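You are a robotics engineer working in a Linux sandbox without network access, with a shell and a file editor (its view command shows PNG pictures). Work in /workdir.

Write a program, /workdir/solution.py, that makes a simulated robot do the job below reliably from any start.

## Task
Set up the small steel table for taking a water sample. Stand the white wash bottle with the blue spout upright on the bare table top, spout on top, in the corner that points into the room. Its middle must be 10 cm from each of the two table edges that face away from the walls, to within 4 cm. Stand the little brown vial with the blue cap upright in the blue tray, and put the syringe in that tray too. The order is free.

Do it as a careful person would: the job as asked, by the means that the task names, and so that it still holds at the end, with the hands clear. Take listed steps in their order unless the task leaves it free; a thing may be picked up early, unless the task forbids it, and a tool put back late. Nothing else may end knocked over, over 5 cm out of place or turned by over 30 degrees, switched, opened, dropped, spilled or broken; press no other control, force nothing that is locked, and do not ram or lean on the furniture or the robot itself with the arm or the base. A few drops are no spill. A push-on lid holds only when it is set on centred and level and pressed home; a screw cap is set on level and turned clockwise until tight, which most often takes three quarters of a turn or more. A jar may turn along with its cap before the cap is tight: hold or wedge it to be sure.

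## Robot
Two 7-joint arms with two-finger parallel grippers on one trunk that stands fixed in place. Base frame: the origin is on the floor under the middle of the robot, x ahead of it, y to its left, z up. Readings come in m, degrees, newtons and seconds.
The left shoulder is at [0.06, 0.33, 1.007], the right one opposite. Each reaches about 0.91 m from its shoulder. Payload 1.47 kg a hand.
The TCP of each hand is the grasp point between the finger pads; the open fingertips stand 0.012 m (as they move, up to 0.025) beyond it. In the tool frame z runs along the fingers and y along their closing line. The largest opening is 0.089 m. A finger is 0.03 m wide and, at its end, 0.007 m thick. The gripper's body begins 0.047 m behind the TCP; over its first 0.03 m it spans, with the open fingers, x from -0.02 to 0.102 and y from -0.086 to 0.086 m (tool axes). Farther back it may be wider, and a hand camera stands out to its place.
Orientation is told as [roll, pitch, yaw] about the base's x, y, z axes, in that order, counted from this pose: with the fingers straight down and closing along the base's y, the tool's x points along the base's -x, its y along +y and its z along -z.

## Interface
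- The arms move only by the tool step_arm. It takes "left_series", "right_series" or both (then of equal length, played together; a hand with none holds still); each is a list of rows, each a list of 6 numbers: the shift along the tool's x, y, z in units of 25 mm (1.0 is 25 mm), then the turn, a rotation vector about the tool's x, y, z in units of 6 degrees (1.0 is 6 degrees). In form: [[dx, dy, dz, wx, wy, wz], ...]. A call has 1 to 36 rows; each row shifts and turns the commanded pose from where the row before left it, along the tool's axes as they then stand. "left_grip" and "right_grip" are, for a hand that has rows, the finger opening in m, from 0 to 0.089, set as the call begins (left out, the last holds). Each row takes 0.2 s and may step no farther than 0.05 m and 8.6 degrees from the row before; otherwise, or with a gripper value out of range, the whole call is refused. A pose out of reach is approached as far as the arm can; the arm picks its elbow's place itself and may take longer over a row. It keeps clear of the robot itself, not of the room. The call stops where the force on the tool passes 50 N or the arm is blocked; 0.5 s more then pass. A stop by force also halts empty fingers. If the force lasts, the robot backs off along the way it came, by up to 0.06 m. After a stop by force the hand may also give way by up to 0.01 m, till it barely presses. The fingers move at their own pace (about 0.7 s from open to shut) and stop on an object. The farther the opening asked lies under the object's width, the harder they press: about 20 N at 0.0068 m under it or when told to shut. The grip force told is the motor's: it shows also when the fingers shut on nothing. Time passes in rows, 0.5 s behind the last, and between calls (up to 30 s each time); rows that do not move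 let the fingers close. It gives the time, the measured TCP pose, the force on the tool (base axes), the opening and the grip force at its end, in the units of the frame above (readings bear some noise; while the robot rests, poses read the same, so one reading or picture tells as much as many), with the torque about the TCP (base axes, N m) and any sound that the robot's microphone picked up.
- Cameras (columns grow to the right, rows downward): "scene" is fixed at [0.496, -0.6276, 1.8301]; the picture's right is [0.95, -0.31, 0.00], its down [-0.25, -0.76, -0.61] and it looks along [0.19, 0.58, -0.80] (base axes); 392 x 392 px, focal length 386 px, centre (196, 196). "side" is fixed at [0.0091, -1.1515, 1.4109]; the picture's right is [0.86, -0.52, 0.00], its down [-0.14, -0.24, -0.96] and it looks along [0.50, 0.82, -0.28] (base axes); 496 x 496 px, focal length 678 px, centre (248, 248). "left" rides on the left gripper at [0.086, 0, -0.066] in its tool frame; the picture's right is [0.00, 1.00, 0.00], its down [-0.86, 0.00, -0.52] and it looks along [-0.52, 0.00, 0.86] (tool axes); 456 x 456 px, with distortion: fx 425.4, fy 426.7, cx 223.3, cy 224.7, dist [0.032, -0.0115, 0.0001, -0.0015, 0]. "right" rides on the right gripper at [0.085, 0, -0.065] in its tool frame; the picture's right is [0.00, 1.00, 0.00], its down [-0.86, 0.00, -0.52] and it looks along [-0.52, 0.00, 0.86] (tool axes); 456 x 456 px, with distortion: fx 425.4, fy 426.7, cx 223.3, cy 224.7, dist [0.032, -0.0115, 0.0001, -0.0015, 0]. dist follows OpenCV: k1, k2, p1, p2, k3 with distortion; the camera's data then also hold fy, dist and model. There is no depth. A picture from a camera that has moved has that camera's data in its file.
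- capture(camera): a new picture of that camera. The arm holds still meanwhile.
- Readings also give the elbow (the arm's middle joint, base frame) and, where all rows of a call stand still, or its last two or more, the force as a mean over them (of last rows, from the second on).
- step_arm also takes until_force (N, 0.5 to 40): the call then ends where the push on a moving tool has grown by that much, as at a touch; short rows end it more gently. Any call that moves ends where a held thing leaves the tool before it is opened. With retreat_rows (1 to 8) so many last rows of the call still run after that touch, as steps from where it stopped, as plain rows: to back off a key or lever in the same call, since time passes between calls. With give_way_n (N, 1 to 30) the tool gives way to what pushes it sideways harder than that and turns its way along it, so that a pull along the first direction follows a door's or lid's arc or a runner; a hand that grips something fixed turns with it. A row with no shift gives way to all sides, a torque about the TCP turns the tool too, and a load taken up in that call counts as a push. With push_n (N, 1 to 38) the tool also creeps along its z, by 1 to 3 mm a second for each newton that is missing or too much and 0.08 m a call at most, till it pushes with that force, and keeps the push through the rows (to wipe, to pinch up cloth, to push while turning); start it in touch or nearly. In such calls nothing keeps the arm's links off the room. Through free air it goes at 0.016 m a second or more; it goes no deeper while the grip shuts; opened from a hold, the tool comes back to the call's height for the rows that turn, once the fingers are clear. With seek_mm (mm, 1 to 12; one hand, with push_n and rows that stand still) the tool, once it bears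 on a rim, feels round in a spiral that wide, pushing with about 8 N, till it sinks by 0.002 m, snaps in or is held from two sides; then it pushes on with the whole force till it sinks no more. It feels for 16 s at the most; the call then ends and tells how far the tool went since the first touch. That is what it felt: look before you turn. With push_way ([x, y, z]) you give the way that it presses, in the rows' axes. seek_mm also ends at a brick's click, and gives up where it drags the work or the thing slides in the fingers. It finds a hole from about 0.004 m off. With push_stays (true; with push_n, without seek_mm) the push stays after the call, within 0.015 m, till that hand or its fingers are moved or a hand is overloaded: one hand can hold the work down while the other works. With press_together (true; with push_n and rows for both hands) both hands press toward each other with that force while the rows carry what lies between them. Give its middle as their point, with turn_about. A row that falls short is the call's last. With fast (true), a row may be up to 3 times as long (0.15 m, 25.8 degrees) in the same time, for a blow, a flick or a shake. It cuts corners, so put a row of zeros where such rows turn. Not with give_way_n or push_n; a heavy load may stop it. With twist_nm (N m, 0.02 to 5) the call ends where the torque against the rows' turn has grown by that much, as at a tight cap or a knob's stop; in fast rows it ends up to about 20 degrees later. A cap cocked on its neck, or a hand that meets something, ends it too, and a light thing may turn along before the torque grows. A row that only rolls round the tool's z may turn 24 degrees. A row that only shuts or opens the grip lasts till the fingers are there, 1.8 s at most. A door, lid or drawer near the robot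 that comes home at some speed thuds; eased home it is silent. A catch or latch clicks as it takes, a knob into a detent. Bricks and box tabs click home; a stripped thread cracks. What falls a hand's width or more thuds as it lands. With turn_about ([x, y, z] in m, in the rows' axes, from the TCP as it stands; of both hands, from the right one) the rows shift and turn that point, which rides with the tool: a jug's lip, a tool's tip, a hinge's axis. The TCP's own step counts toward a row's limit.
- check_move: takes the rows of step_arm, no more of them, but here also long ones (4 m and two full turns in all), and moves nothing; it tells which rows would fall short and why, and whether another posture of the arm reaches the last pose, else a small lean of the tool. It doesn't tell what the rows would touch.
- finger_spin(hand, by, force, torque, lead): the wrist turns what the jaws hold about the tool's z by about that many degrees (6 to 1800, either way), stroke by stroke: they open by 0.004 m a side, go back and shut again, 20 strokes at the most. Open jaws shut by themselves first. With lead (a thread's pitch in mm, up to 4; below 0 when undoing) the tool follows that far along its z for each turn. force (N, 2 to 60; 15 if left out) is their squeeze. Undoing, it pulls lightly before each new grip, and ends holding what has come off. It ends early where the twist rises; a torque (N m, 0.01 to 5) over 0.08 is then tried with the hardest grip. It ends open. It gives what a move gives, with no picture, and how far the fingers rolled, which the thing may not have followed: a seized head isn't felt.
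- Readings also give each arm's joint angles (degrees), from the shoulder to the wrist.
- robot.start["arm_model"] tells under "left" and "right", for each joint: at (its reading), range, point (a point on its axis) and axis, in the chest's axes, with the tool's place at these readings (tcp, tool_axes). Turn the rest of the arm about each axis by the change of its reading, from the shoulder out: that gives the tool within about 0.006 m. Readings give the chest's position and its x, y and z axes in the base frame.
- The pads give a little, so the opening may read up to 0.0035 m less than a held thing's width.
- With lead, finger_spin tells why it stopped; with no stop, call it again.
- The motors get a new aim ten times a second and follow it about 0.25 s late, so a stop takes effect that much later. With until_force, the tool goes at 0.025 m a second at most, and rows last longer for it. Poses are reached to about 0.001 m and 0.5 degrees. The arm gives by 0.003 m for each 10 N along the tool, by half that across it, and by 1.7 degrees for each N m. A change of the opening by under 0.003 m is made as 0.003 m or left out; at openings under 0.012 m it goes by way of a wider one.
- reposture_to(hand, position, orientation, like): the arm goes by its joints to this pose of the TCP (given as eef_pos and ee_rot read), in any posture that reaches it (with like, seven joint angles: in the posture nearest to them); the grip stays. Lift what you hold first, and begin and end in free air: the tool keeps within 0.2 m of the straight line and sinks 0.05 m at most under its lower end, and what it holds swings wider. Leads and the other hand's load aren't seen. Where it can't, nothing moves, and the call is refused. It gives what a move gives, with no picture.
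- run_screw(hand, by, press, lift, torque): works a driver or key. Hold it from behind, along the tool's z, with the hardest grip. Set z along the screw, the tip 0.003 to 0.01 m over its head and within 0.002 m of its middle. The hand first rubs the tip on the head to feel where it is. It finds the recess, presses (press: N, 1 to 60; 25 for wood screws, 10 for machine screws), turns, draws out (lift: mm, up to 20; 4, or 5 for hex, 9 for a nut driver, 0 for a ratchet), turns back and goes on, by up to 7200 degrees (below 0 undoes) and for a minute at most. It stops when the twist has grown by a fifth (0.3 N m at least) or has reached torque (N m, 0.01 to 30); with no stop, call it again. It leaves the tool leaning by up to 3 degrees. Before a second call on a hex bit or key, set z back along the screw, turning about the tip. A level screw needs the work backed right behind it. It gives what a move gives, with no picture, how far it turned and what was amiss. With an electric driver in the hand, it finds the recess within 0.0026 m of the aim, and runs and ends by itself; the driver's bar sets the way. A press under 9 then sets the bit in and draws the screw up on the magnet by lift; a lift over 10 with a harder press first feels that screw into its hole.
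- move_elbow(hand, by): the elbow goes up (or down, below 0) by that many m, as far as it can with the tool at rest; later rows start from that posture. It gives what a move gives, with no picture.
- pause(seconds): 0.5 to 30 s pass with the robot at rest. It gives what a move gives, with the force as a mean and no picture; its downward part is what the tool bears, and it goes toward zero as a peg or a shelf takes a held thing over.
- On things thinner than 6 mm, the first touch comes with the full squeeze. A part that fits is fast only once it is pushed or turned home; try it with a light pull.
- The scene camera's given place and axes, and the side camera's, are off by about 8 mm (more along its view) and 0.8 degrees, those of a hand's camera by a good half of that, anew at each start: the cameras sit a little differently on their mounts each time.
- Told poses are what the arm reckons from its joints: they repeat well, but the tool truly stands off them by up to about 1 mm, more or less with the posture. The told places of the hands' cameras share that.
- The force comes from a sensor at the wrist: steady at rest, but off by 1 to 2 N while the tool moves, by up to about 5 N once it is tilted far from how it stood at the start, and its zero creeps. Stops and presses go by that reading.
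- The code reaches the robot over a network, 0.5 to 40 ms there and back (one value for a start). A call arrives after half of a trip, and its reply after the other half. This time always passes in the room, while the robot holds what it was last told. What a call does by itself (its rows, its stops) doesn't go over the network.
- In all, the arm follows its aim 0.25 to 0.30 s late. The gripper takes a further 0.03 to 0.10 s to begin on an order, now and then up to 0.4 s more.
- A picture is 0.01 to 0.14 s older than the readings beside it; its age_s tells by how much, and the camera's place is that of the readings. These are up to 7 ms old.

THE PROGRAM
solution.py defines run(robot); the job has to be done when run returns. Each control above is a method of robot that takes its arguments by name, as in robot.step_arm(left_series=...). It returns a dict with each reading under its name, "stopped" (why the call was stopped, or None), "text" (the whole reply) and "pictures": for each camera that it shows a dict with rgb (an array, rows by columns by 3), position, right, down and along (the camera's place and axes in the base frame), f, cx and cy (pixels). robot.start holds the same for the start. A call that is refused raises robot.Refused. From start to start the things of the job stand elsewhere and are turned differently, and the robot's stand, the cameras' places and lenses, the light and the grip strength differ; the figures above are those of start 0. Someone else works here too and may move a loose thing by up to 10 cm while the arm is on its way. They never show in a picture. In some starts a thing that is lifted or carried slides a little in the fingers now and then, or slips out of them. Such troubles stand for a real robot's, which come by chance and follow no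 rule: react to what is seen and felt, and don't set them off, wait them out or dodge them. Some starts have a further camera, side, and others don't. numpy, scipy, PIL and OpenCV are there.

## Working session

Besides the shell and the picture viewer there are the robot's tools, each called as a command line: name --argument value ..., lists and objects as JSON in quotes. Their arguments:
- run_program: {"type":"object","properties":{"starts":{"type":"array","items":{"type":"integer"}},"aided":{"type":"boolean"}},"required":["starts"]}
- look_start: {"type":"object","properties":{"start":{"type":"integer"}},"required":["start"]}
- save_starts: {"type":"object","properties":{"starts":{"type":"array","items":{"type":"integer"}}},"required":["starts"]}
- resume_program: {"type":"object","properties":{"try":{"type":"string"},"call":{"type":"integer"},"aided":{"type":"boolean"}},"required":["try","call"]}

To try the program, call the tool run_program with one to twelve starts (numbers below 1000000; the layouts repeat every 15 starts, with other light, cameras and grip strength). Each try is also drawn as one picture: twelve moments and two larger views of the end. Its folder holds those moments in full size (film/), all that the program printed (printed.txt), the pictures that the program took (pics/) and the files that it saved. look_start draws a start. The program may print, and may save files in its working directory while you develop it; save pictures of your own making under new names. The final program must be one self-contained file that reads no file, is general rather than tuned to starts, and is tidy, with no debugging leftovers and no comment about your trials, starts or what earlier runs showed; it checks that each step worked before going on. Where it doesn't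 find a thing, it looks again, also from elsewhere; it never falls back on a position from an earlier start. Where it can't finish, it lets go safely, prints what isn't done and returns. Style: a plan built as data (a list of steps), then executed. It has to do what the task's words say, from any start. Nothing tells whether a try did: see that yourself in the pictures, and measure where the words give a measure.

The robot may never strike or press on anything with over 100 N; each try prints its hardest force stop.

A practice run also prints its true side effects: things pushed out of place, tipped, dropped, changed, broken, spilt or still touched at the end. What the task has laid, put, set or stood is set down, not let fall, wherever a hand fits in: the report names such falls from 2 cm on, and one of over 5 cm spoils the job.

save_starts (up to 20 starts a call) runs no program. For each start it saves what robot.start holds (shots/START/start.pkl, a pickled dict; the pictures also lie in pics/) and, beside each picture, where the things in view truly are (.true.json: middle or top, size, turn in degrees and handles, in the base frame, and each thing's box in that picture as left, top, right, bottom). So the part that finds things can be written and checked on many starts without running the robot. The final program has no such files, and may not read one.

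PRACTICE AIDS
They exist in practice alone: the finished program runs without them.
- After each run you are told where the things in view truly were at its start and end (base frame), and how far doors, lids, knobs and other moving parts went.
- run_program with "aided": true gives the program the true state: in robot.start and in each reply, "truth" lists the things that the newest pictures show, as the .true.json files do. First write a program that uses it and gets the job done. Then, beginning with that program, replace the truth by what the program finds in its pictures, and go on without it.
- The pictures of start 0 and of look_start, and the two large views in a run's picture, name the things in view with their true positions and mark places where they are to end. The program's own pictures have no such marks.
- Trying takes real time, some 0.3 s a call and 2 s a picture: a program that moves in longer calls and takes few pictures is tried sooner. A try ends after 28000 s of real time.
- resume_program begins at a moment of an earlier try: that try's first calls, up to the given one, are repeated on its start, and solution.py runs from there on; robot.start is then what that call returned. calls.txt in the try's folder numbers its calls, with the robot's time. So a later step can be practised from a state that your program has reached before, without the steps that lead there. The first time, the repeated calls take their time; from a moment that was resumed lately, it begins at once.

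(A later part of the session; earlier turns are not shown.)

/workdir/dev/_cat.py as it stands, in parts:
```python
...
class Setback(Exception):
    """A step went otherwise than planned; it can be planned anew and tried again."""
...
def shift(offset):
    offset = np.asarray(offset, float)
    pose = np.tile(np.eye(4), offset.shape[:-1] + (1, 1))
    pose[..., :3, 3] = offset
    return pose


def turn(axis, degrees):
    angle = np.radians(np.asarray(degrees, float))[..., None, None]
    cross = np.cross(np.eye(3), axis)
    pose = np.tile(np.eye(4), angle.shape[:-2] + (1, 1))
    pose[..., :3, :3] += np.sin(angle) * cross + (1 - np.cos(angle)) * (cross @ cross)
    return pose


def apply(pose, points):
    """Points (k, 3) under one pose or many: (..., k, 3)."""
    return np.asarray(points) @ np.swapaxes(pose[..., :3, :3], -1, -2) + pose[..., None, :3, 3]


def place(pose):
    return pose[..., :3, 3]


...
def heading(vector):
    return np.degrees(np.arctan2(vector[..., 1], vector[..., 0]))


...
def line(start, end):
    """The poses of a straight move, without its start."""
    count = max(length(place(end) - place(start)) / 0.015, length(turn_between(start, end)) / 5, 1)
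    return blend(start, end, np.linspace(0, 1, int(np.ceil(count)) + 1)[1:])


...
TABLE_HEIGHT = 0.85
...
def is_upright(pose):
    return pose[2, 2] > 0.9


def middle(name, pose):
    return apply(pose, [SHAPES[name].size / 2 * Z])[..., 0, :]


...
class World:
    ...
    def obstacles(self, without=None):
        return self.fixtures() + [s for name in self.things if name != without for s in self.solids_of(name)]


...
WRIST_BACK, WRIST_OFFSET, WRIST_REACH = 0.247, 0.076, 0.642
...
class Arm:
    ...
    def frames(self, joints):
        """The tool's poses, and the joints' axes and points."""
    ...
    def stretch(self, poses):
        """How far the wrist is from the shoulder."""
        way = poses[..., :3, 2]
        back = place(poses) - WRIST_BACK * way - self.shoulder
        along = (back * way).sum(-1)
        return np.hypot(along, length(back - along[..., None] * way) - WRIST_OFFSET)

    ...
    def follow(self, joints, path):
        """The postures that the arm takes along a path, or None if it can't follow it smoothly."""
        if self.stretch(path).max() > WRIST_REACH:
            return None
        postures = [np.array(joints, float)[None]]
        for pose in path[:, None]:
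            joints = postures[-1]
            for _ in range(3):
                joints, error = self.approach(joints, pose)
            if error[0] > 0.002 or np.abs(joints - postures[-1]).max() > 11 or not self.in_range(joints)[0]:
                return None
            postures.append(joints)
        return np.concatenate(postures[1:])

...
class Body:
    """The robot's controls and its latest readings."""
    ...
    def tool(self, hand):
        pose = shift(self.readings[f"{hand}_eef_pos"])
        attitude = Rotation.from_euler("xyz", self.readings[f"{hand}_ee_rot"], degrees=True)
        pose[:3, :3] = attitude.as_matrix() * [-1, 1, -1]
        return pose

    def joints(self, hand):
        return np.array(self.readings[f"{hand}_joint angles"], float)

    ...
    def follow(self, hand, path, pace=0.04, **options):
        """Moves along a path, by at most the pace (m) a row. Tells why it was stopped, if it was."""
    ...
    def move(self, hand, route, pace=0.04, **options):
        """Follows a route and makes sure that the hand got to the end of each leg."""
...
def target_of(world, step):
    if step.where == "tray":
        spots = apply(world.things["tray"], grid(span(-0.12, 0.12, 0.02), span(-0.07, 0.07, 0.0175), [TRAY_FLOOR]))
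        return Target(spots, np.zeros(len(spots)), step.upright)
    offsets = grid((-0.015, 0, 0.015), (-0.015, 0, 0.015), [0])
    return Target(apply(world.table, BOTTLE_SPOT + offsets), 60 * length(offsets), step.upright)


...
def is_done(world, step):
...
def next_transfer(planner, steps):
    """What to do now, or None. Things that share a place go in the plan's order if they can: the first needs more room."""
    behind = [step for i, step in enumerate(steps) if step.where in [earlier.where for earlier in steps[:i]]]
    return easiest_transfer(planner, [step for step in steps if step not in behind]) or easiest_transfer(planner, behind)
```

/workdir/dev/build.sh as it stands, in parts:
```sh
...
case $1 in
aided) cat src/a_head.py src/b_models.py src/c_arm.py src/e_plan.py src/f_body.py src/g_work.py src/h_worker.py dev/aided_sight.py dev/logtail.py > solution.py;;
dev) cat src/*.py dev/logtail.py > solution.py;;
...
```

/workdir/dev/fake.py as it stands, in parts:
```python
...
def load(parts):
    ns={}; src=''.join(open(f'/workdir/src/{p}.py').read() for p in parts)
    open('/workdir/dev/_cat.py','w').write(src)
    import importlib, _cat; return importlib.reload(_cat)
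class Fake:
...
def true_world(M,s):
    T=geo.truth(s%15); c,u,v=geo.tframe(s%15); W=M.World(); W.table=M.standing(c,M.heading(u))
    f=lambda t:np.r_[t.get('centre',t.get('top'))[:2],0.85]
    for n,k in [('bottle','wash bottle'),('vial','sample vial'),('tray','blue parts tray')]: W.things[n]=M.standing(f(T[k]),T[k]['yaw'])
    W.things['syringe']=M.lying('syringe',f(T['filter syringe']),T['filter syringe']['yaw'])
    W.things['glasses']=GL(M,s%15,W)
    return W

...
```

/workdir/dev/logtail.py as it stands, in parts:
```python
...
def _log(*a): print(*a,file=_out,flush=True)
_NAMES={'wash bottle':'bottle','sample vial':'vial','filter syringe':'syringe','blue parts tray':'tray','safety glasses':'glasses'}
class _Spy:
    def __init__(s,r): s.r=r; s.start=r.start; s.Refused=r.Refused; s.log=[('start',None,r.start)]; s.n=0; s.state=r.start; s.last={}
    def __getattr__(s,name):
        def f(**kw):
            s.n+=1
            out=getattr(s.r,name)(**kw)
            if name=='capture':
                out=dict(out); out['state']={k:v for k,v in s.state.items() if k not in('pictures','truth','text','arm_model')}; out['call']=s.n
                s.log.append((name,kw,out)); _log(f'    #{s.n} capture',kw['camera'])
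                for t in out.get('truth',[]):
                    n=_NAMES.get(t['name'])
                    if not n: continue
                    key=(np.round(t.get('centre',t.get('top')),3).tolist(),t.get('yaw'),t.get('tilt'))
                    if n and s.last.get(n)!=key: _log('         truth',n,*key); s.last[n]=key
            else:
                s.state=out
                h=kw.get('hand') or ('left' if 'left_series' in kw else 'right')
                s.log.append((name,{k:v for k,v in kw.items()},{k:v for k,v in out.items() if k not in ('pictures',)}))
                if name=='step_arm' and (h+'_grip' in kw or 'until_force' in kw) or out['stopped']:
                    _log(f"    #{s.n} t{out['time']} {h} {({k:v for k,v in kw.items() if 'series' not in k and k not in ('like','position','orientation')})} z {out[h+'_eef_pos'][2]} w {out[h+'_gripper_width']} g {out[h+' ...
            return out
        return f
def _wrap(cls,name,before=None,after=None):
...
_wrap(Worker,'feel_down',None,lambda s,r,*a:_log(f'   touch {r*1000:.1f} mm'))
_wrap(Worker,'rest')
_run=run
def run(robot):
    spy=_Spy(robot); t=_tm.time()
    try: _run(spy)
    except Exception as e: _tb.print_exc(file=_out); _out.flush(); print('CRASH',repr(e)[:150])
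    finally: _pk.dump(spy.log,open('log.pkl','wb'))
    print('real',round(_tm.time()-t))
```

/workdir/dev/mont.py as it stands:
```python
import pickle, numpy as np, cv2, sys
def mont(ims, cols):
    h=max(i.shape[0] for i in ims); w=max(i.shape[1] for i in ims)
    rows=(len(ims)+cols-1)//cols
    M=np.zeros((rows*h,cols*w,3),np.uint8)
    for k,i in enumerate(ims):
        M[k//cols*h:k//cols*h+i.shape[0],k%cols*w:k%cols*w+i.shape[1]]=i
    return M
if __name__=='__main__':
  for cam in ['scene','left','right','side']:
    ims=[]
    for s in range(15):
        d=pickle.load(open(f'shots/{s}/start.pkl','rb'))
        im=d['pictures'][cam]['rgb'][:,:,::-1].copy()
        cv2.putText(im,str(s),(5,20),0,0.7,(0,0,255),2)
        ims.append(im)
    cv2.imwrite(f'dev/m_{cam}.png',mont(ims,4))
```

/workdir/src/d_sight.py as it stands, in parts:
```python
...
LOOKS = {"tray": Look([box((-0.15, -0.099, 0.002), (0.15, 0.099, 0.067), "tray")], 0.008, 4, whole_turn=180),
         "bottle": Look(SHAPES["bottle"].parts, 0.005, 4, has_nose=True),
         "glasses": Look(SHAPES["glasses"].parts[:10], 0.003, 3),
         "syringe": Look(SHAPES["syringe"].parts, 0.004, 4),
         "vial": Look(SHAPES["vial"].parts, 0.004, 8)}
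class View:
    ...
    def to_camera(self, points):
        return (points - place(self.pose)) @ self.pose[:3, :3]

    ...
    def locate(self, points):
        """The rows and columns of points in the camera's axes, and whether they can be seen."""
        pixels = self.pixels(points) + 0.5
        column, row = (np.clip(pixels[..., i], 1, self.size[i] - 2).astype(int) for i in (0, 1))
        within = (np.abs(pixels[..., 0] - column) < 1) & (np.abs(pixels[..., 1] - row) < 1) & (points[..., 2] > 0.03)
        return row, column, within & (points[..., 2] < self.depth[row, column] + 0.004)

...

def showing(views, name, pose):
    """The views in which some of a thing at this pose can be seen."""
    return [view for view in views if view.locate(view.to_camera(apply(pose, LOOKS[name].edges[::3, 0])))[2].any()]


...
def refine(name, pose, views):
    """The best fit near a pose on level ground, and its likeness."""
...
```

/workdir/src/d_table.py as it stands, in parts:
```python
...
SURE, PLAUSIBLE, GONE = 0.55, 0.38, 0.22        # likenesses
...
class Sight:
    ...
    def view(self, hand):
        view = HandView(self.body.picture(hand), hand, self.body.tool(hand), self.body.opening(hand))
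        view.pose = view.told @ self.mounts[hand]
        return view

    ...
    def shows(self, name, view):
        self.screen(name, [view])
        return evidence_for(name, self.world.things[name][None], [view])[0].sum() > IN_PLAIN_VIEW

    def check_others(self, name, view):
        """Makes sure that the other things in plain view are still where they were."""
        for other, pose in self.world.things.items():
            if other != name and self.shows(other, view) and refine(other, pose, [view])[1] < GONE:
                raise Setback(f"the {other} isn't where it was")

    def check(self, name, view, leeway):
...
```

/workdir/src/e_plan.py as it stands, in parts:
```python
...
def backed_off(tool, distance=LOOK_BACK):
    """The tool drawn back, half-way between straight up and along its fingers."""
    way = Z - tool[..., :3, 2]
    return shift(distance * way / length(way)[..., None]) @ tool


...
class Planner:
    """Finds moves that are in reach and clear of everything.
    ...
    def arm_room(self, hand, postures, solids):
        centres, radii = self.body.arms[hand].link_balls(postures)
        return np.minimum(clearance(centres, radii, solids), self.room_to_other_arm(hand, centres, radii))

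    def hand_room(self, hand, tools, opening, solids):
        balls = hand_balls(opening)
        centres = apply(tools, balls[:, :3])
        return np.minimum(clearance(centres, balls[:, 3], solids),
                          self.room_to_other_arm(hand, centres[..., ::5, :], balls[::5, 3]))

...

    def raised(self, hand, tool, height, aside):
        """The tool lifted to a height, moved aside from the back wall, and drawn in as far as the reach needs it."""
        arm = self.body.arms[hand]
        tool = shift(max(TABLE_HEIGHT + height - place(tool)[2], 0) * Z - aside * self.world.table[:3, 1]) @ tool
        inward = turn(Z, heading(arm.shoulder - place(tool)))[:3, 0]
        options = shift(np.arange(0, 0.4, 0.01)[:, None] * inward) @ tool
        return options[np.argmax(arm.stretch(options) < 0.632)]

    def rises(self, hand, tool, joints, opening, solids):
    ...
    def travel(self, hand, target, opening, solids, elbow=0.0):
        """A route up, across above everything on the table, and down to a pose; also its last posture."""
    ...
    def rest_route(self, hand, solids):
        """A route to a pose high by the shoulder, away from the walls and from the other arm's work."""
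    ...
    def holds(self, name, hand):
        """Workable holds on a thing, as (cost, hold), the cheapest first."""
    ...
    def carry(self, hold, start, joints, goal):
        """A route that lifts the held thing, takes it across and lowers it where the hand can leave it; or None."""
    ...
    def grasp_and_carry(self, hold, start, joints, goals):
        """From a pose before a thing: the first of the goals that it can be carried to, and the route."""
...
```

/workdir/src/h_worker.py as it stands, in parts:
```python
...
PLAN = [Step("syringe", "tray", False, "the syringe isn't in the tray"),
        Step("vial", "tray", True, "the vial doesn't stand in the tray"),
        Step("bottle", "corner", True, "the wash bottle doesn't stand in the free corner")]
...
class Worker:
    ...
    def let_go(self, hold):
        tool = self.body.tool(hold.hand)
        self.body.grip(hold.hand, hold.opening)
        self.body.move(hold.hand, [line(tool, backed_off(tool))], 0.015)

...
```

```bash
cd /workdir && cat runs/010_start110/debug.txt | cut -c1-200
```

```text
SURVEY
    #3 t5.6 left {'left_grip': 0.089} z 1.3072 w 0.0888 g 0.0 F [0.1, 0.2, 0.7]  
    #6 t10.6 right {'right_grip': 0.089} z 1.3067 w 0.0888 g 0.0 F [0.0, 0.0, 0.0]  
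    #9 capture left
         truth vial [0.606, 0.054, 0.88] -56.0 0
         truth tray [0.846, 0.151, 0.854] 58.0 None
         truth syringe [0.672, 0.291, 0.861] -63.0 0
         truth bottle [0.839, -0.339, 0.965] -106.0 0
    #12 capture left
    #14 capture left
    #17 t22.0 left {'left_grip': 0.089} z 1.3078 w 0.0888 g 0.1 F [-0.3, 0.0, 0.6]  
    #20 capture right
    #22 capture right
         truth glasses [1.06, -0.064, 0.872] 135.0 0
    #24 capture right
  table [0.7862 0.0066 0.85  ] -44.99 6 views [ 3.6 -0.5 -8.1] [ 0.2 -5.   3.2]
      find tray 6v 0.77 [0.846 0.15  0.85 ] up 58
      find bottle 6v 0.83 [ 0.842 -0.336  0.965] up -99
      find glasses 6v 0.85 [ 1.061 -0.065  0.85 ] up -46
      find syringe 6v 0.71 [0.673 0.29  0.861] lying -64
      find vial 6v 0.67 [0.606 0.053 0.88 ] up 0
    #27 t56.9 right {'right_grip': 0.089} z 1.3073 w 0.0888 g 0.0 F [-0.2, -0.2, 0.2]  
TRANSFER syringe left cost 2.0 tilt 31 op 0.046 el 0.0 to [0.84  0.106 0.865]
    #28 t60.0 left {'left_grip': 0.046} z 1.3075 w 0.046 g 0.0 F [-0.1, 0.0, 0.4]  
    #31 capture left
      find syringe 1v 0.72 [0.672 0.29  0.861] lying -64
    #33 capture left
      find syringe 1v 0.72 [0.671 0.29  0.861] lying -62
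    #35 capture left
      find syringe 1v 0.71 [0.671 0.29  0.861] lying -63
    #37 t72.0 left {'until_force': 6.0} z 0.8816 w 0.046 g 0.0 F [-0.2, 0.3, 0.2]  
    #38 capture left
      find syringe 1v 0.73 [0.672 0.29  0.861] lying -64
    #39 t73.2 left {'left_grip': 0.0} z 0.8816 w 0.0156 g 24.2 F [-0.8, 0.6, 1.9]  
    #40 t75.5 left {} z 0.9777 w 0.0 g 19.3 F [-0.3, 0.5, -0.7] stopped in row 9 (left hand): the held thing left the tool; the commanded pose is now the  
    #41 t76.6 left {'left_grip': 0.046} z 0.9776 w 0.046 g 0.0 F [-0.6, 0.5, -0.4]  
  !! move_thing the left hand didn't get there: it fell short
SURVEY
    #45 capture right
    #48 t89.2 right {'right_grip': 0.089} z 1.3064 w 0.0888 g 0.0 F [0.2, -0.1, 0.4]  
    #51 capture right
    #54 t97.8 right {'right_grip': 0.089} z 1.307 w 0.0888 g 0.0 F [0.0, -0.2, 0.3]  
    #57 capture right
    #60 capture right
    #62 capture right
    #64 capture right
    #65 capture left
  table [0.7858 0.0076 0.85  ] -44.96 6 views [ 2.5 -0.7 -8.8] [ 0.4 -5.1  3.2]
      find tray 6v 0.69 [0.849 0.152 0.85 ] up 57
      find bottle 6v 0.84 [ 0.842 -0.336  0.965] up -97
      find glasses 6v 0.83 [ 1.06  -0.064  0.85 ] up -45
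      find syringe 6v 0.72 [0.66  0.28  0.861] lying -7
      find vial 6v 0.64 [0.605 0.055 0.88 ] up 0
    #68 t126.5 right {'right_grip': 0.089} z 1.3071 w 0.0888 g 0.0 F [0.2, -0.1, 0.2]  
TRANSFER bottle right cost 0.4 tilt 70 op 0.076 el 0.0 to [0.482 0.057 0.965]
    #69 t137.6 right {'right_grip': 0.076} z 1.3071 w 0.076 g 0.1 F [0.1, -0.1, 0.3]  
    #73 capture right
      find bottle 1v 0.87 [ 0.842 -0.334  0.965] up -109
    #75 capture right
      find bottle 1v 0.78 [ 0.842 -0.335  0.965] up -108
    #77 t148.5 right {'until_force': 6.0} z 1.0177 w 0.076 g 0.0 F [0.1, -0.3, 2.3]  
    #78 capture right
      find bottle 1v 0.82 [ 0.841 -0.335  0.965] up -105
    #79 t150.3 right {'right_grip': 0.0} z 1.0184 w 0.0451 g 23.6 F [0.9, -0.5, 4.6]  
    #83 capture right
    #84 t164.6 right {'until_force': 3.0} z 1.0257 w 0.0451 g 23.2 F [0.9, -0.4, -0.4] stopped in row 16 (right hand): the force on the tool changed by as much as was asked; the 
    #85 t165.9 right {'until_force': 3.0} z 1.0257 w 0.0451 g 23.2 F [0.6, -0.4, 0.1] stopped in row 4 (right hand): the force on the tool changed by as much as was asked; the  
   touch 7.3 mm
    #86 t167.8 right {'right_grip': 0.076} z 1.0244 w 0.0756 g 0.1 F [0.7, -0.3, 2.0]  
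    #88 capture right
      find bottle 1v 0.74 [0.481 0.055 0.965] up -52
    #93 t176.8 right {'right_grip': 0.089} z 1.307 w 0.0888 g 0.2 F [0.0, -0.2, 0.5]  
SURVEY
    #96 capture right
    #99 t214.8 right {'right_grip': 0.089} z 1.3072 w 0.0888 g 0.1 F [0.3, -0.1, 0.4]  
    #102 capture right
    #105 t223.5 right {'right_grip': 0.089} z 1.3074 w 0.0888 g 0.1 F [0.1, -0.2, 0.4]  
    #108 capture right
    #112 capture right
    #114 capture right
    #116 capture right
    #117 capture left
  table [0.7857 0.0076 0.85  ] -44.96 6 views [ 2.5 -1.2 -8.7] [ 0.5 -5.5  3.1]
      find tray 6v 0.70 [0.85  0.152 0.85 ] up 57
      find bottle 6v 0.87 [0.482 0.056 0.965] up -56
      find glasses 6v 0.83 [ 1.06  -0.064  0.85 ] up -46
      find syringe 6v 0.74 [0.659 0.281 0.861] lying -7
      find vial 6v 0.70 [0.607 0.054 0.88 ] up 0
    #120 t247.2 right {'right_grip': 0.089} z 1.3071 w 0.0888 g 0.0 F [-0.1, 0.0, 0.0]  
```

View /workdir/runs/010_start110/film.png

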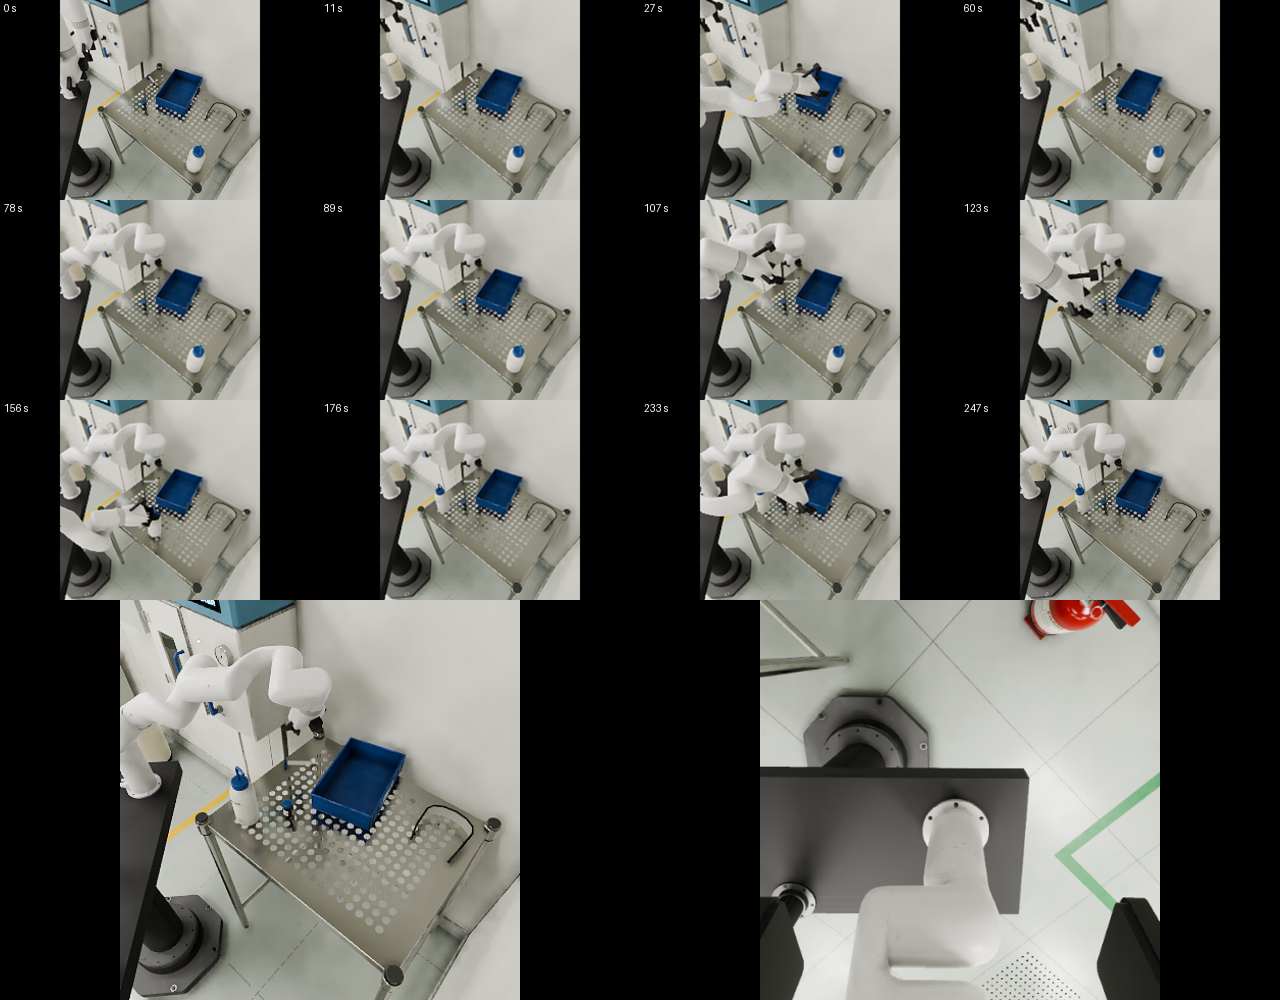

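```bash
cd /workdir && cat dev/sight_t.py | head -60; cat dev/showlog.py; cat dev/fake.py; cat dev/plantest.py; cat runs/010_start110/calls.txt | sed -n 38,48p | cut -c1-250
```

```text
from calib import *
from fake import load
import time
M=load(['a_head','b_models','c_arm','d_sight','d_table','f_body'])
Mo=pickle.load(open('/workdir/dev/mounts.pkl','rb'))
def truth_world(k):
    s=int(k['run'].split('start')[1]); c,u,v=geo.tframe(s%15); W=M.World(); W.table=M.standing(c,M.heading(u)); T=k['truth']
    for n in ('tray','glasses','bottle','vial','syringe'):
        if n not in T: continue
        t=T[n]; c=np.array(t.get('centre',t.get('top')))
        if n=='tray': W.things[n]=M.standing(np.r_[c[:2],0.85],t['yaw'])
        elif n=='glasses': W.things[n]=M.standing(np.r_[c[:2],0.85],t['yaw']+180)
        elif n=='syringe' or t['tilt']>45: W.things[n]=M.lying(n,c-[0,0,M.SHAPES[n].girth],t['yaw'])
        else: W.things[n]=M.standing(c-[0,0,M.SHAPES[n].size/2],t['yaw'])@M.shift([-0.004*(n=='bottle'),0,0])
    return W
def own_balls(k):
    h=k['cam']; t,R=geo.tool(k['state'],h); b=M.finger_balls(k['state'][h+'_gripper_width']); return np.c_[b[:,:3]@R.T+t,b[:,3]]
def true_view(k): return M.View(corrected(k['pic'],Mo[k['run'],k['cam']]))
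def draw(im,V,n,pose,col=(0,0,255),z=1):
    o=M.LOOKS[n].outline(M.apply(np.linalg.inv(pose),[V.pose[:3,3]])); P=V.to_camera(M.apply(pose,o.points))
    for uv,s in zip(V.pixels(P),V.locate(P)[2]): cv2.circle(im,tuple(((np.clip(uv,-99,999)+0.5)*z).astype(int).tolist()),1,col if s else (0,255,255),-1)
def shown(V,size=380): return cv2.resize(np.clip(V.rgb[:,:,::-1]*140,0,255).astype(np.uint8),(size,size))
def err(n,a,b):
    if a is None: return 9,999
    d=np.linalg.norm((M.middle(n,a)-M.middle(n,b))[:2]); ax=0 if M.is_upright(b) else 2
    y=0 if n=='vial' and M.is_upright(b) else abs((M.heading(a[:3,ax])-M.heading(b[:3,ax])+180)%360-180)
    if n=='tray': y=min(y,180-y)
    return d+(M.is_upright(a)!=M.is_upright(b)),y
def spots(W,n):
    st=M.LOOKS[n].step; S=M.apply(W.table,M.grid(M.span(-0.35,0.35,st),M.span(-0.28,0.28,st),[0]))
    if n!='tray': S[:,2]=W.ground(S)
    return S
def hand_view(k):
    h=k['cam']; t,R=geo.tool(k['state'],h); T=M.shift(t); T[:3,:3]=R
    return M.HandView(k['pic'],h,T,k['state'][h+'_gripper_width'])

Mo2=pickle.load(open('/workdir/dev/mounts2.pkl','rb'))
def cal_view(k):
    V=hand_view(k); V.pose=V.told@Mo2[k['run'],k['cam']]; return V
def others(W,n): return [s for m in W.things if m!=n and m!='glasses' for s in W.solids_of(m,0)]
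import sys,pickle,cv2,numpy as np
sys.path.insert(0,'/workdir/dev')
from mont import mont
def caps(run):
    L=pickle.load(open(f'/workdir/runs/{run}/log.pkl','rb'))
    out=[]
    for name,kw,r in L:
        if name=='start':
            for c,p in r['pictures'].items(): out.append((0,c,p,r))
        elif name=='capture':
            for c,p in r['pictures'].items(): out.append((r['call'],c,p,r))
    return out
if __name__=='__main__':
    run=sys.argv[1]; sel=sys.argv[2] if len(sys.argv)>2 else 'left,right'
    lo,hi=(int(sys.argv[3]),int(sys.argv[4])) if len(sys.argv)>4 else (0,9999)
    ims=[]
    for n,c,p,r in caps(run):
        if c in sel and lo<=n<=hi:
            im=p['rgb'][:,:,::-1].copy(); cv2.putText(im,f'{n} {c}',(5,20),0,0.6,(0,0,255),2); ims.append(im)
    print(len(ims))
    cv2.imwrite('/workdir/dev/v.png',mont(ims[:16],4))
"""kinematic stand-in for the robot, to test planning offline"""
import sys,pickle,time; sys.path.insert(0,'/workdir/dev')
import geo, numpy as np
from scipy.spatial.transform import Rotation
def load(parts):
    ns={}; src=''.join(open(f'/workdir/src/{p}.py').read() for p in parts)
    open('/workdir/dev/_cat.py','w').write(src)
    import importlib, _cat; return importlib.reload(_cat)
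class Fake:
    class Refused(Exception): pass
    def __init__(s,M,start):
        s.M=M; s.start=pickle.load(open(f'/workdir/shots/{start}/start.pkl','rb')); s.r=dict(s.start); s.body=M.Body(s); s.rows=0
    def step_arm(s,**kw):
        M=s.M; s.body.readings=s.r; s.r=dict(s.r); s.r['stopped']=None
        for h in M.HANDS:
            if h+'_grip' in kw: s.r[h+'_gripper_width']=kw[h+'_grip']
            if h+'_series' not in kw: continue
            T=s.body.tool(h); q=s.body.joints(h)[None]; arm=s.body.arms[h]
            assert len(kw[h+'_series'])<=36
            for row in kw[h+'_series']:
                s.rows+=1
                assert np.linalg.norm(row[:3])<=2 and np.linalg.norm(row[3:])*6<=8.6,row
                D=M.shift(np.array(row[:3])*0.025); D[:3,:3]=Rotation.from_rotvec(np.array(row[3:])*6,degrees=True).as_matrix()
                for P in M.blend(T,T@D,[0.5,1]):
                    for _ in range(3): q,e=arm.approach(q,P[None])
                T=T@D
            s.r[h+'_eef_pos']=T[:3,3].tolist(); s.r[h+'_ee_rot']=Rotation.from_matrix(T[:3,:3]*[-1,1,-1]).as_euler('xyz',degrees=True).tolist(); s.r[h+'_joint angles']=q[0].tolist()
        return s.r
    def reposture_to(s,hand,position,orientation,like):
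        s.r=dict(s.r); s.r['stopped']=None; s.r[hand+'_eef_pos']=position; s.r[hand+'_ee_rot']=orientation; s.r[hand+'_joint angles']=like; return s.r
def true_world(M,s):
    T=geo.truth(s%15); c,u,v=geo.tframe(s%15); W=M.World(); W.table=M.standing(c,M.heading(u))
    f=lambda t:np.r_[t.get('centre',t.get('top'))[:2],0.85]
    for n,k in [('bottle','wash bottle'),('vial','sample vial'),('tray','blue parts tray')]: W.things[n]=M.standing(f(T[k]),T[k]['yaw'])
    W.things['syringe']=M.lying('syringe',f(T['filter syringe']),T['filter syringe']['yaw'])
    W.things['glasses']=GL(M,s%15,W)
    return W

def GL(M,s,W):
    t=geo.truth(s).get('safety glasses')
    if t: return M.standing(np.r_[t['centre'][:2],0.85],t['yaw']+180)
    import data
    if s>12: return W.table@M.shift([0.245,0.0085,0])
    t=[k for k in data.caps(data.AIDED[s]) if 'glasses' in k['truth']][0]['truth']['glasses']
    return M.standing(np.r_[t['centre'][:2],0.85],t['yaw']+180)
from fake import *
M=load(['a_head','b_models','c_arm','e_plan','f_body','g_work'])
M.PLAN=[M.Step('syringe','tray',False,''),M.Step('vial','tray',True,''),M.Step('bottle','corner',True,'')]
np.set_printoptions(precision=3,suppress=True,linewidth=200)
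def solve(B,W,P,verbose=True):
    def rest(h):
        r=P.rest_route(h,W.obstacles())
        if r is None: print('  no rest',h); return
        B.move(h,r)
    for h in M.HANDS: rest(h)
    print('  rest',[B.tool(h)[:3,3] for h in M.HANDS])
    for n in range(7):
        todo=[s for s in M.PLAN if not M.is_done(W,s)]
        if not todo: return True
        t=time.time()
        T=M.next_transfer(P,todo)
        if T is None: print('   FAIL',[s.name for s in todo],round(time.time()-t,1)); return False
        H=T.hold; name=H.name; where=str(len(T.target.spots)); h=H.hand; g=W.things[name]@H.grasp; t=time.time()-t
        B.move(h,P.travel(h,M.backed_off(g),H.opening,W.obstacles(),H.elbow)[0]); B.move(h,[M.line(B.tool(h),g)]); q=B.joints(h)
        route=P.carry(H,B.tool(h),B.joints(h),T.goal)
        if not route: print('   carry failed'); B.move(h,[M.line(B.tool(h),M.backed_off(B.tool(h)))]); rest(h); continue
        B.move(h,route); q2=B.joints(h)
        W.things[name]=T.goal
        B.move(h,[M.line(B.tool(h),M.backed_off(B.tool(h)))])
        print(f'   {name:7} {where:6} {h[0]} c{T.cost:.1f} t{t:.0f} tilt {np.degrees(np.arccos(-g[2,2])):.0f} op {H.opening:.3f} el {H.elbow:.0f} lift {route[0][-1][2,3]-g[2,3]:.3f}',*q.round().astype(int),'|',*q2.round().astype(int))
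        rest(h)
if __name__=='__main__':
  for s in map(int,sys.argv[1:]):
    R=Fake(M,s); B=M.Body(R); W=true_world(M,s); P=M.Planner(B,W); print('start',s,end='')
    solve(B,W,P)
38 72.0 s capture
39 73.2 s step_arm
40 75.5 s step_arm
41 76.6 s step_arm
42 78.5 s step_arm
43 83.6 s reposture_to
44 85.0 s reposture_to
45 85.0 s capture
46 87.2 s reposture_to
47 88.5 s reposture_to
48 89.2 s step_arm
```

```bash
cd /workdir && cat > dev/dbg.py <<'E'
from fake import *
M=load(['a_head','b_models','c_arm','d_sight','d_table','e_plan','f_body','g_work'])
np.set_printoptions(precision=3,suppress=True,linewidth=200)
L=pickle.load(open('/workdir/runs/010_start110/log.pkl','rb'))
class R: start=L[0][2]
B=M.Body(R); B.readings=L[42][2]
W=true_world(M,110); P=M.Planner(B,W)
print(B.tool('left'),B.joints('left'))
h='left'; S=W.obstacles(); arm=B.arms[h]
for op in (0.046,0.089):
  for height,aside in M.HOVERS:
    path=M.line(B.tool(h),P.raised(h,B.tool(h),height,aside))
    q=arm.follow(B.joints(h),path)
    if q is None: print(height,aside,'no follow'); continue
    q=np.r_[B.joints(h)[None],q]; T=arm.frames(q)[0]
    print(op,height,aside,P.hand_room(h,T,op,S)[::3],P.arm_room(h,q,S)[::3])
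print(P.rest_route(h,S) is not None)
E
cd dev && python3 dbg.py; cd .. ; python3 dev/showlog.py 010_start105 left 64 68
```

```text
[[-0.458  0.88  -0.123  0.674]
 [ 0.739  0.454  0.498  0.268]
 [ 0.494  0.138 -0.859  1.034]
 [ 0.     0.     0.     1.   ]] [ 19.2  56.6  -8.5  23.8 -21.9 113.3 126.5]
0.3 0.0 no follow
0.38 0.0 no follow
0.3 0.07 no follow
0.3 0.14 no follow
0.48 0.0 no follow
0.3 0.0 no follow
0.38 0.0 no follow
0.3 0.07 no follow
0.3 0.14 no follow
0.48 0.0 no follow
False
2
```

View /workdir/dev/v.png

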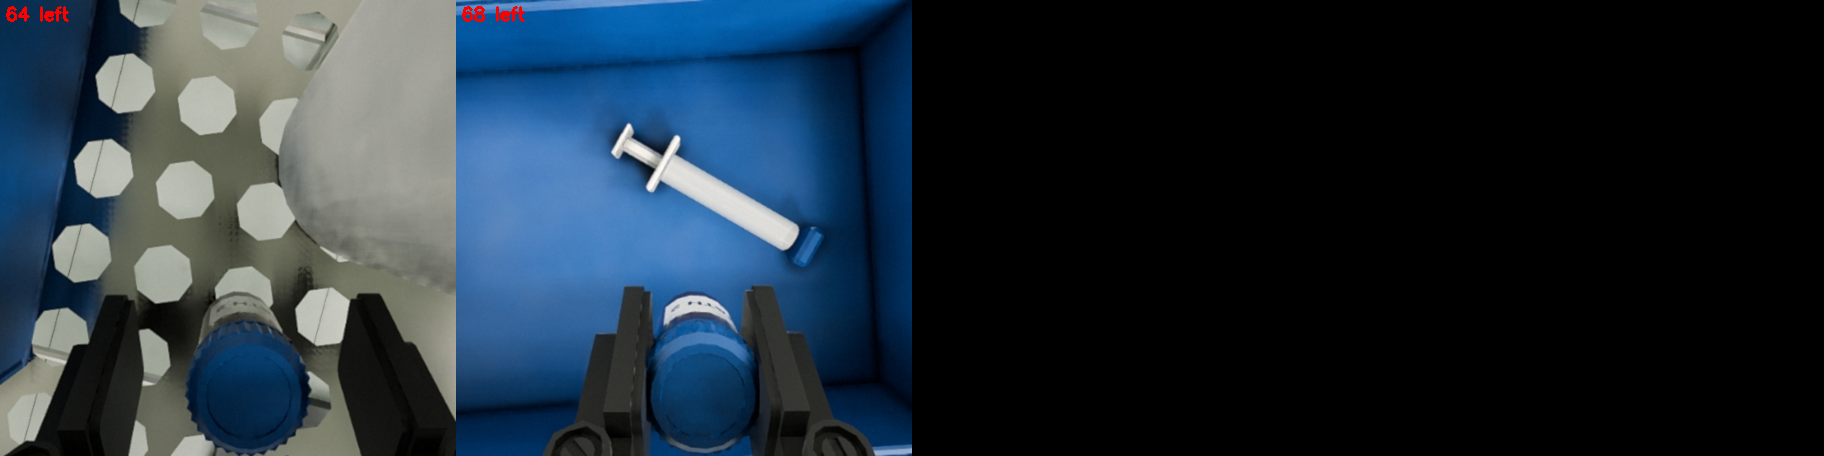

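```bash
cd /workdir && cat >> dev/dbg.py <<'E'
print(arm.stretch(B.tool(h)), arm.low, arm.high)
for i in range(36,43): print(i,L[i][0],L[i][2].get('left_joint angles'),L[i][2].get('left_eef_pos'))
path=M.line(B.tool(h),P.raised(h,B.tool(h),0.3,0)); print(arm.stretch(path))
E
cd dev && python3 dbg.py | tail -10
```

```text
False
0.6486384451308898 [-175. -116. -175.   -3. -175.  -95. -175.] [175. 118. 175. 181. 175. 178. 175.]
36 step_arm [17.6, 46.2, -2.6, 57.2, -24.8, 92.5, 137.3] [0.6756, 0.2677, 0.9353]
37 step_arm [16.5, 45.7, -3.0, 66.8, -25.0, 83.8, 139.8] [0.6721, 0.2813, 0.8816]
38 capture None None
39 step_arm [16.5, 46.0, -3.0, 66.3, -25.0, 84.0, 139.7] [0.6729, 0.2813, 0.8816]
40 step_arm [17.5, 43.7, -4.3, 54.9, -24.2, 96.3, 133.8] [0.6714, 0.2823, 0.9777]
41 step_arm [17.5, 43.8, -4.3, 54.9, -24.2, 96.3, 133.8] [0.6713, 0.2823, 0.9776]
42 step_arm [19.2, 56.6, -8.5, 23.8, -21.9, 113.3, 126.5] [0.6744, 0.268, 1.0338]
[0.645 0.642 0.639 0.637 0.634 0.632 0.631 0.63  0.629 0.628]
```

```bash
cd /workdir && python3 - <<'E'
import re
def sub(p,a,b,n=1):
    s=open(p).read(); assert s.count(a)>=1,(p,a); open(p,'w').write(s.replace(a,b,n))
sub('src/c_arm.py','''        if self.stretch(path).max() > WRIST_REACH:
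            return None
        postures = [np.array(joints, float)[None]]
''','''        postures = [np.array(joints, float)[None]]
        if self.stretch(path).max() > max(WRIST_REACH, self.stretch(self.frames(postures[0])[0])[0]):
            return None
''')
sub('src/e_plan.py','''    def raised(self, hand, tool, height, aside):
        """The tool lifted to a height, moved aside from the back wall, and drawn in as far as the reach needs it."""
        arm = self.body.arms[hand]
        tool = shift(max(TABLE_HEIGHT + height - place(tool)[2], 0) * Z - aside * self.world.table[:3, 1]) @ tool
        inward = turn(Z, heading(arm.shoulder - place(tool)))[:3, 0]
        options = shift(np.arange(0, 0.4, 0.01)[:, None] * inward) @ tool
        return options[np.argmax(arm.stretch(options) < 0.632)]
''','''    def drawn_in(self, hand, tool, reach=WRIST_REACH):
        """The tool drawn towards the shoulder as far as the reach needs it."""
        arm = self.body.arms[hand]
        inward = turn(Z, heading(arm.shoulder - place(tool)))[:3, 0]
        options = shift(np.arange(0, 0.4, 0.005)[:, None] * inward) @ tool
        return options[np.argmax(arm.stretch(options) < reach)]

    def raised(self, hand, tool, height, aside):
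        """The tool lifted to a height and moved aside from the back wall."""
        lift = max(TABLE_HEIGHT + height - place(tool)[2], 0) * Z - aside * self.world.table[:3, 1]
        return self.drawn_in(hand, shift(lift) @ tool, WRIST_REACH - 0.012)
''')
sub('src/h_worker.py','''[line(tool, backed_off(tool))], 0.015)''','''[line(tool, self.planner.drawn_in(hold.hand, backed_off(tool)))], 0.015)''')
sub('src/d_table.py','''            if other != name and self.shows(other, view) and refine(other, pose, [view])[1] < GONE:
                raise Setback(f"the {other} isn't where it was")
''','''            if other != name and self.shows(other, view):
                pose, fit = refine(other, pose, [view])
                if fit < GONE and has_lost_colour(other, pose, view):
                    raise Setback(f"the {other} isn't where it was")
''')
sub('src/d_sight.py','''def showing(views, name, pose):''','''def has_lost_colour(name, pose, view):
    """Whether most of what a view shows of a thing's place has other colours than the thing."""
    look = LOOKS[name]
    row, column, seen = view.locate(view.to_camera(apply(pose, look.edges[:, 2])))
    return seen.sum() > 10 and view.colours[look.colours[look.part], row, column][seen].mean() < 0.5


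def showing(views, name, pose):''')
# snapshots in the dev log
sub('dev/logtail.py','''            s.n+=1
''','''            s.n+=1
            if _W: s.snaps[s.n]=dict(table=_W[0].world.table,things=dict(_W[0].world.things),mounts=dict(_W[0].sight.mounts),attempts=list(_W[0].planner.attempts))
''')
sub('dev/logtail.py','s.last={}','s.last={}; s.snaps={}')
sub('dev/logtail.py','class _Spy:','_W=[]\nclass _Spy:')
sub('dev/logtail.py',"_wrap(Worker,'rest')","_wrap(Worker,'rest',None,lambda s,r,*h:[_log('  !! no rest',x) for x in h if x not in s.resting]); _wrap(Worker,'work',lambda s,p:_W.append(s))")
sub('dev/logtail.py',"finally: _pk.dump(spy.log,open('log.pkl','wb'))","finally: _pk.dump(spy.log,open('log.pkl','wb')); _pk.dump(spy.snaps,open('snaps.pkl','wb'))")
E
cat > dev/escape.py <<'E'
from plantest import *
def solve2(B,W,P):
    def rest(h):
        r=P.rest_route(h,W.obstacles())
        if r is None: print('  no rest',h); return
        B.move(h,r)
    for h in M.HANDS: rest(h)
    for n in range(7):
        todo=[s for s in M.PLAN if not M.is_done(W,s)]
        if not todo: return True
        t=time.time()
        T=M.next_transfer(P,todo)
        if T is None: print('   FAIL',[s.name for s in todo]); return False
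        H=T.hold; name=H.name; h=H.hand; g=W.things[name]@H.grasp; t=time.time()-t
        B.move(h,P.travel(h,M.backed_off(g),H.opening,W.obstacles(),H.elbow)[0]); B.move(h,[M.line(B.tool(h),g)])
        route=P.carry(H,B.tool(h),B.joints(h),T.goal); res=''
        for leg in route:
            for part in np.array_split(leg,-(-len(leg)//3)):
                B.follow(h,part); keep=B.readings
                B.follow(h,M.line(B.tool(h),P.drawn_in(h,M.backed_off(B.tool(h)))))
                res+='.' if P.rest_route(h,W.obstacles()) else 'X'
                B.readings=B.robot.r=keep
            res+='|'
        W.things[name]=T.goal
        B.move(h,[M.line(B.tool(h),M.backed_off(B.tool(h)))])
        print(f'   {name:7} {len(T.target.spots)} {h[0]} c{T.cost:.1f} t{t:.0f}',res,flush=True)
        rest(h)
for s in map(int,sys.argv[1:]):
    R=Fake(M,s); B=M.Body(R); W=true_world(M,s); P=M.Planner(B,W); print('start',s)
    solve2(B,W,P)
E
cd dev; sed -i "s#open('/workdir/dev/_cat.py','w').write(src)#import types; m=types.ModuleType('_cat'); sys.modules['_cat']=m; open('/workdir/dev/_cat.py','w').write(src); exec(compile(src,'/workdir/dev/_cat.py','exec'),m.__dict__); return m#" fake.py
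export OMP_NUM_THREADS=1 OPENBLAS_NUM_THREADS=1; (python3 escape.py 0 1 2 3 4 5 6 > e1.txt 2>&1 &  python3 escape.py 7 8 9 10 11 12 13 14 > e2.txt 2>&1; wait); cat e1.txt e2.txt
```

```text
start 0
   syringe 117 r c0.8 t5 ...|......|...|
   vial    117 l c2.2 t3 ...|......|...|
   bottle  9 l c0.4 t2 .|......|.|
start 1
   bottle  9 r c0.4 t4 .|.............|.|
   syringe 173 l c1.4 t53 ...|..........|...|
   syringe 117 l c2.7 t3 ...|........|...|
   vial    117 l c2.2 t2 ...|..........|...|
start 2
   syringe 117 r c0.6 t6 ...|.....|...|
   vial    117 l c1.0 t4 ...|......|...|
   bottle  9 r c0.5 t2 .|........|.|
start 3
   syringe 117 l c0.3 t5 ...|.........|...|
   vial    117 l c0.7 t2 ...|.......|...|
   bottle  9 l c0.9 t2 .|........|.|
start 4
   syringe 117 r c1.0 t4 ...|......|...|
   vial    117 l c1.1 t3 ...|......|...|
   bottle  9 r c0.4 t1 .|............|.|
start 5
   syringe 117 l c2.0 t2 ...|........|...|
   vial    117 l c0.3 t2 ...|......|...|
   bottle  9 r c0.4 t1 .|............|.|
start 6
   syringe 117 l c1.3 t5 ...|...........|...|
   vial    117 r c0.5 t3 ...|........|...|
   bottle  9 r c0.3 t1 .|...........|.|
start 7
   syringe 117 l c0.1 t7 ...|......|...|
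   vial    117 r c0.2 t3 ...|....|...|
   bottle  9 r c0.6 t2 ...|..........|...|
start 8
   syringe 117 l c1.6 t4 ...|.........|...|
   vial    117 l c1.0 t3 ...|........|...|
   bottle  9 r c1.0 t1 .|.............|.|
start 9
   syringe 117 r c0.2 t4 ...|.......|...|
   vial    117 r c0.3 t2 ...|........|...|
   bottle  9 r c1.3 t2 .|......|.|
start 10
   syringe 117 l c0.2 t6 ...|......|...|
   vial    117 l c0.0 t3 ...|........|...|
   bottle  9 r c0.5 t1 .|....X.......|.|
start 11
   syringe 117 l c0.5 t4 ...|........|...|
   vial    117 l c0.2 t3 ...|........|...|
   bottle  9 r c0.6 t1 .|.............|.|
start 12
   bottle  9 r c0.8 t10 .|...........|.|
   syringe 28 l c6.8 t14 ...|......|...|
   vial    117 l c0.9 t3 ...|........|...|
start 13
   syringe 117 l c1.8 t3 ...|......|...|
   vial    117 l c0.4 t3 ...|........|...|
   bottle  9 l c0.6 t2 .|....|.|
start 14
   bottle  9 l c0.6 t5 .|....|.|
   syringe 117 l c3.5 t5 ...|......|...|
   vial    117 r c0.8 t1 ...|...|...|
```

```bash
cd /workdir/dev && cat > dbg.py <<'E'
from plantest import *
s=int(sys.argv[1])
R=Fake(M,s); B=M.Body(R); W=true_world(M,s); P=M.Planner(B,W)
for h in M.HANDS: B.move(h,P.rest_route(h,W.obstacles()))
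inv=np.linalg.inv(W.table)
print('table',W.table[:3,3],M.heading(W.table[:3,0]))
for n,p in W.things.items(): print(n,M.middle(n,p),M.middle(n,inv@p),round(M.heading((inv@p)[:3,0 if M.is_upright(p) else 2])))
if s==12: W.things['bottle']=W.table@M.shift(M.BOTTLE_SPOT)
st=M.PLAN[0]
for h in M.HANDS:
    H=P.holds('syringe',h); print(h,len(H),[round(c,1) for c,_ in H[:10]])
t=time.time(); O=sorted(P.options('syringe',M.target_of(W,st)),key=lambda o:o.cost); print(len(O),time.time()-t)
for o in O[:25]:
    hold=o.hold; before=M.backed_off(W.things['syringe']@hold.grasp); why='ok'
    try:
        why='travel'; _,j=P.travel(hold.hand,before,hold.opening,W.obstacles(),hold.elbow); why='carry'
        P.grasp_and_carry(hold,before,j,[o.goal]); why='ok'
    except M.NoWay: pass
    g=W.things['syringe']@hold.grasp
    print(round(o.cost,1),hold.hand,hold.elbow,round(hold.opening,3),g[:3,2],g[:3,0],M.middle('syringe',o.goal),why)
E
export OMP_NUM_THREADS=1; python3 dbg.py 12
```

```text
table [0.785 0.007 0.85 ] -45.000000000000014
bottle [ 0.882 -0.21   0.965] [ 0.222 -0.085  0.115] -132
vial [0.529 0.165 0.88 ] [-0.293 -0.069  0.03 ] 46
tray [0.827 0.115 0.85 ] [-0.047  0.106  0.   ] 90
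syringe [0.749 0.369 0.861] [-0.281  0.231  0.011] -176
glasses [ 0.983 -0.039  0.85 ] [0.173 0.107 0.   ] 0
left 102 [np.float64(0.8), np.float64(1.2), np.float64(1.2), np.float64(1.4), np.float64(1.4), np.float64(1.4), np.float64(1.5), np.float64(1.6), np.float64(1.7), np.float64(1.7)]
right 0 []
59 1.7739453315734863
2.9 left -40.0 0.046 [ 0.309  0.091 -0.947] [ 0.712 -0.682  0.167] [0.799 0.087 0.865] carry
3.2 left -40.0 0.046 [ 0.181  0.208 -0.961] [ 0.755 -0.656 -0.   ] [0.785 0.073 0.865] carry
3.3 left -40.0 0.034 [ 0.309  0.091 -0.947] [ 0.712 -0.682  0.167] [0.799 0.087 0.865] carry
3.5 left -40.0 0.046 [ 0.181  0.208 -0.961] [ 0.755 -0.656 -0.   ] [0.785 0.073 0.865] carry
3.5 left 0.0 0.046 [ 0.181  0.208 -0.961] [ 0.755 -0.656 -0.   ] [0.785 0.073 0.865] carry
3.6 left 0.0 0.046 [ 0.047  0.319 -0.947] [-0.775  0.61   0.167] [0.797 0.06  0.865] carry
3.6 left -40.0 0.046 [ 0.309  0.091 -0.947] [ 0.712 -0.682  0.167] [0.799 0.087 0.865] travel
3.7 left -40.0 0.046 [ 0.309  0.091 -0.947] [ 0.712 -0.682  0.167] [0.785 0.073 0.865] carry
3.7 left -40.0 0.046 [ 0.181  0.208 -0.961] [-0.755  0.656  0.   ] [0.785 0.073 0.865] carry
3.8 left 0.0 0.046 [ 0.047  0.319 -0.947] [-0.775  0.61   0.167] [0.797 0.06  0.865] carry
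3.8 left -40.0 0.046 [ 0.181  0.208 -0.961] [-0.755  0.656  0.   ] [0.785 0.073 0.865] carry
3.9 left -75.0 0.046 [ 0.344 -0.126 -0.931] [ 0.678 -0.652  0.339] [0.799 0.087 0.865] travel
4.0 left -40.0 0.046 [ 0.181  0.208 -0.961] [-0.755  0.656  0.   ] [0.785 0.073 0.865] carry
4.0 left 0.0 0.034 [ 0.047  0.319 -0.947] [-0.775  0.61   0.167] [0.797 0.06  0.865] carry
4.1 left -40.0 0.046 [ 0.309  0.091 -0.947] [-0.712  0.682 -0.167] [0.785 0.073 0.865] carry
4.1 left -40.0 0.034 [ 0.309  0.091 -0.947] [ 0.712 -0.682  0.167] [0.785 0.073 0.865] carry
4.2 left -75.0 0.046 [ 0.428 -0.029 -0.903] [ 0.647 -0.688  0.329] [0.813 0.101 0.865] travel
4.3 left -75.0 0.034 [ 0.344 -0.126 -0.931] [ 0.678 -0.652  0.339] [0.799 0.087 0.865] travel
4.4 left -75.0 0.046 [ 0.428 -0.029 -0.903] [ 0.647 -0.688  0.329] [0.813 0.101 0.865] travel
4.4 left -40.0 0.046 [ 0.309  0.091 -0.947] [ 0.712 -0.682  0.167] [0.785 0.073 0.865] travel
4.5 left -40.0 0.034 [ 0.309  0.091 -0.947] [-0.712  0.682 -0.167] [0.785 0.073 0.865] carry
4.5 left -75.0 0.046 [ 0.344 -0.126 -0.931] [ 0.678 -0.652  0.339] [0.786 0.099 0.865] travel
4.5 left -75.0 0.046 [ 0.428 -0.029 -0.903] [ 0.647 -0.688  0.329] [0.827 0.115 0.865] travel
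4.6 left 0.0 0.046 [ 0.047  0.319 -0.947] [-0.775  0.61   0.167] [0.77  0.058 0.865] carry
4.6 left -75.0 0.046 [ 0.428 -0.029 -0.903] [ 0.647 -0.688  0.329] [0.827 0.115 0.865] travel
```

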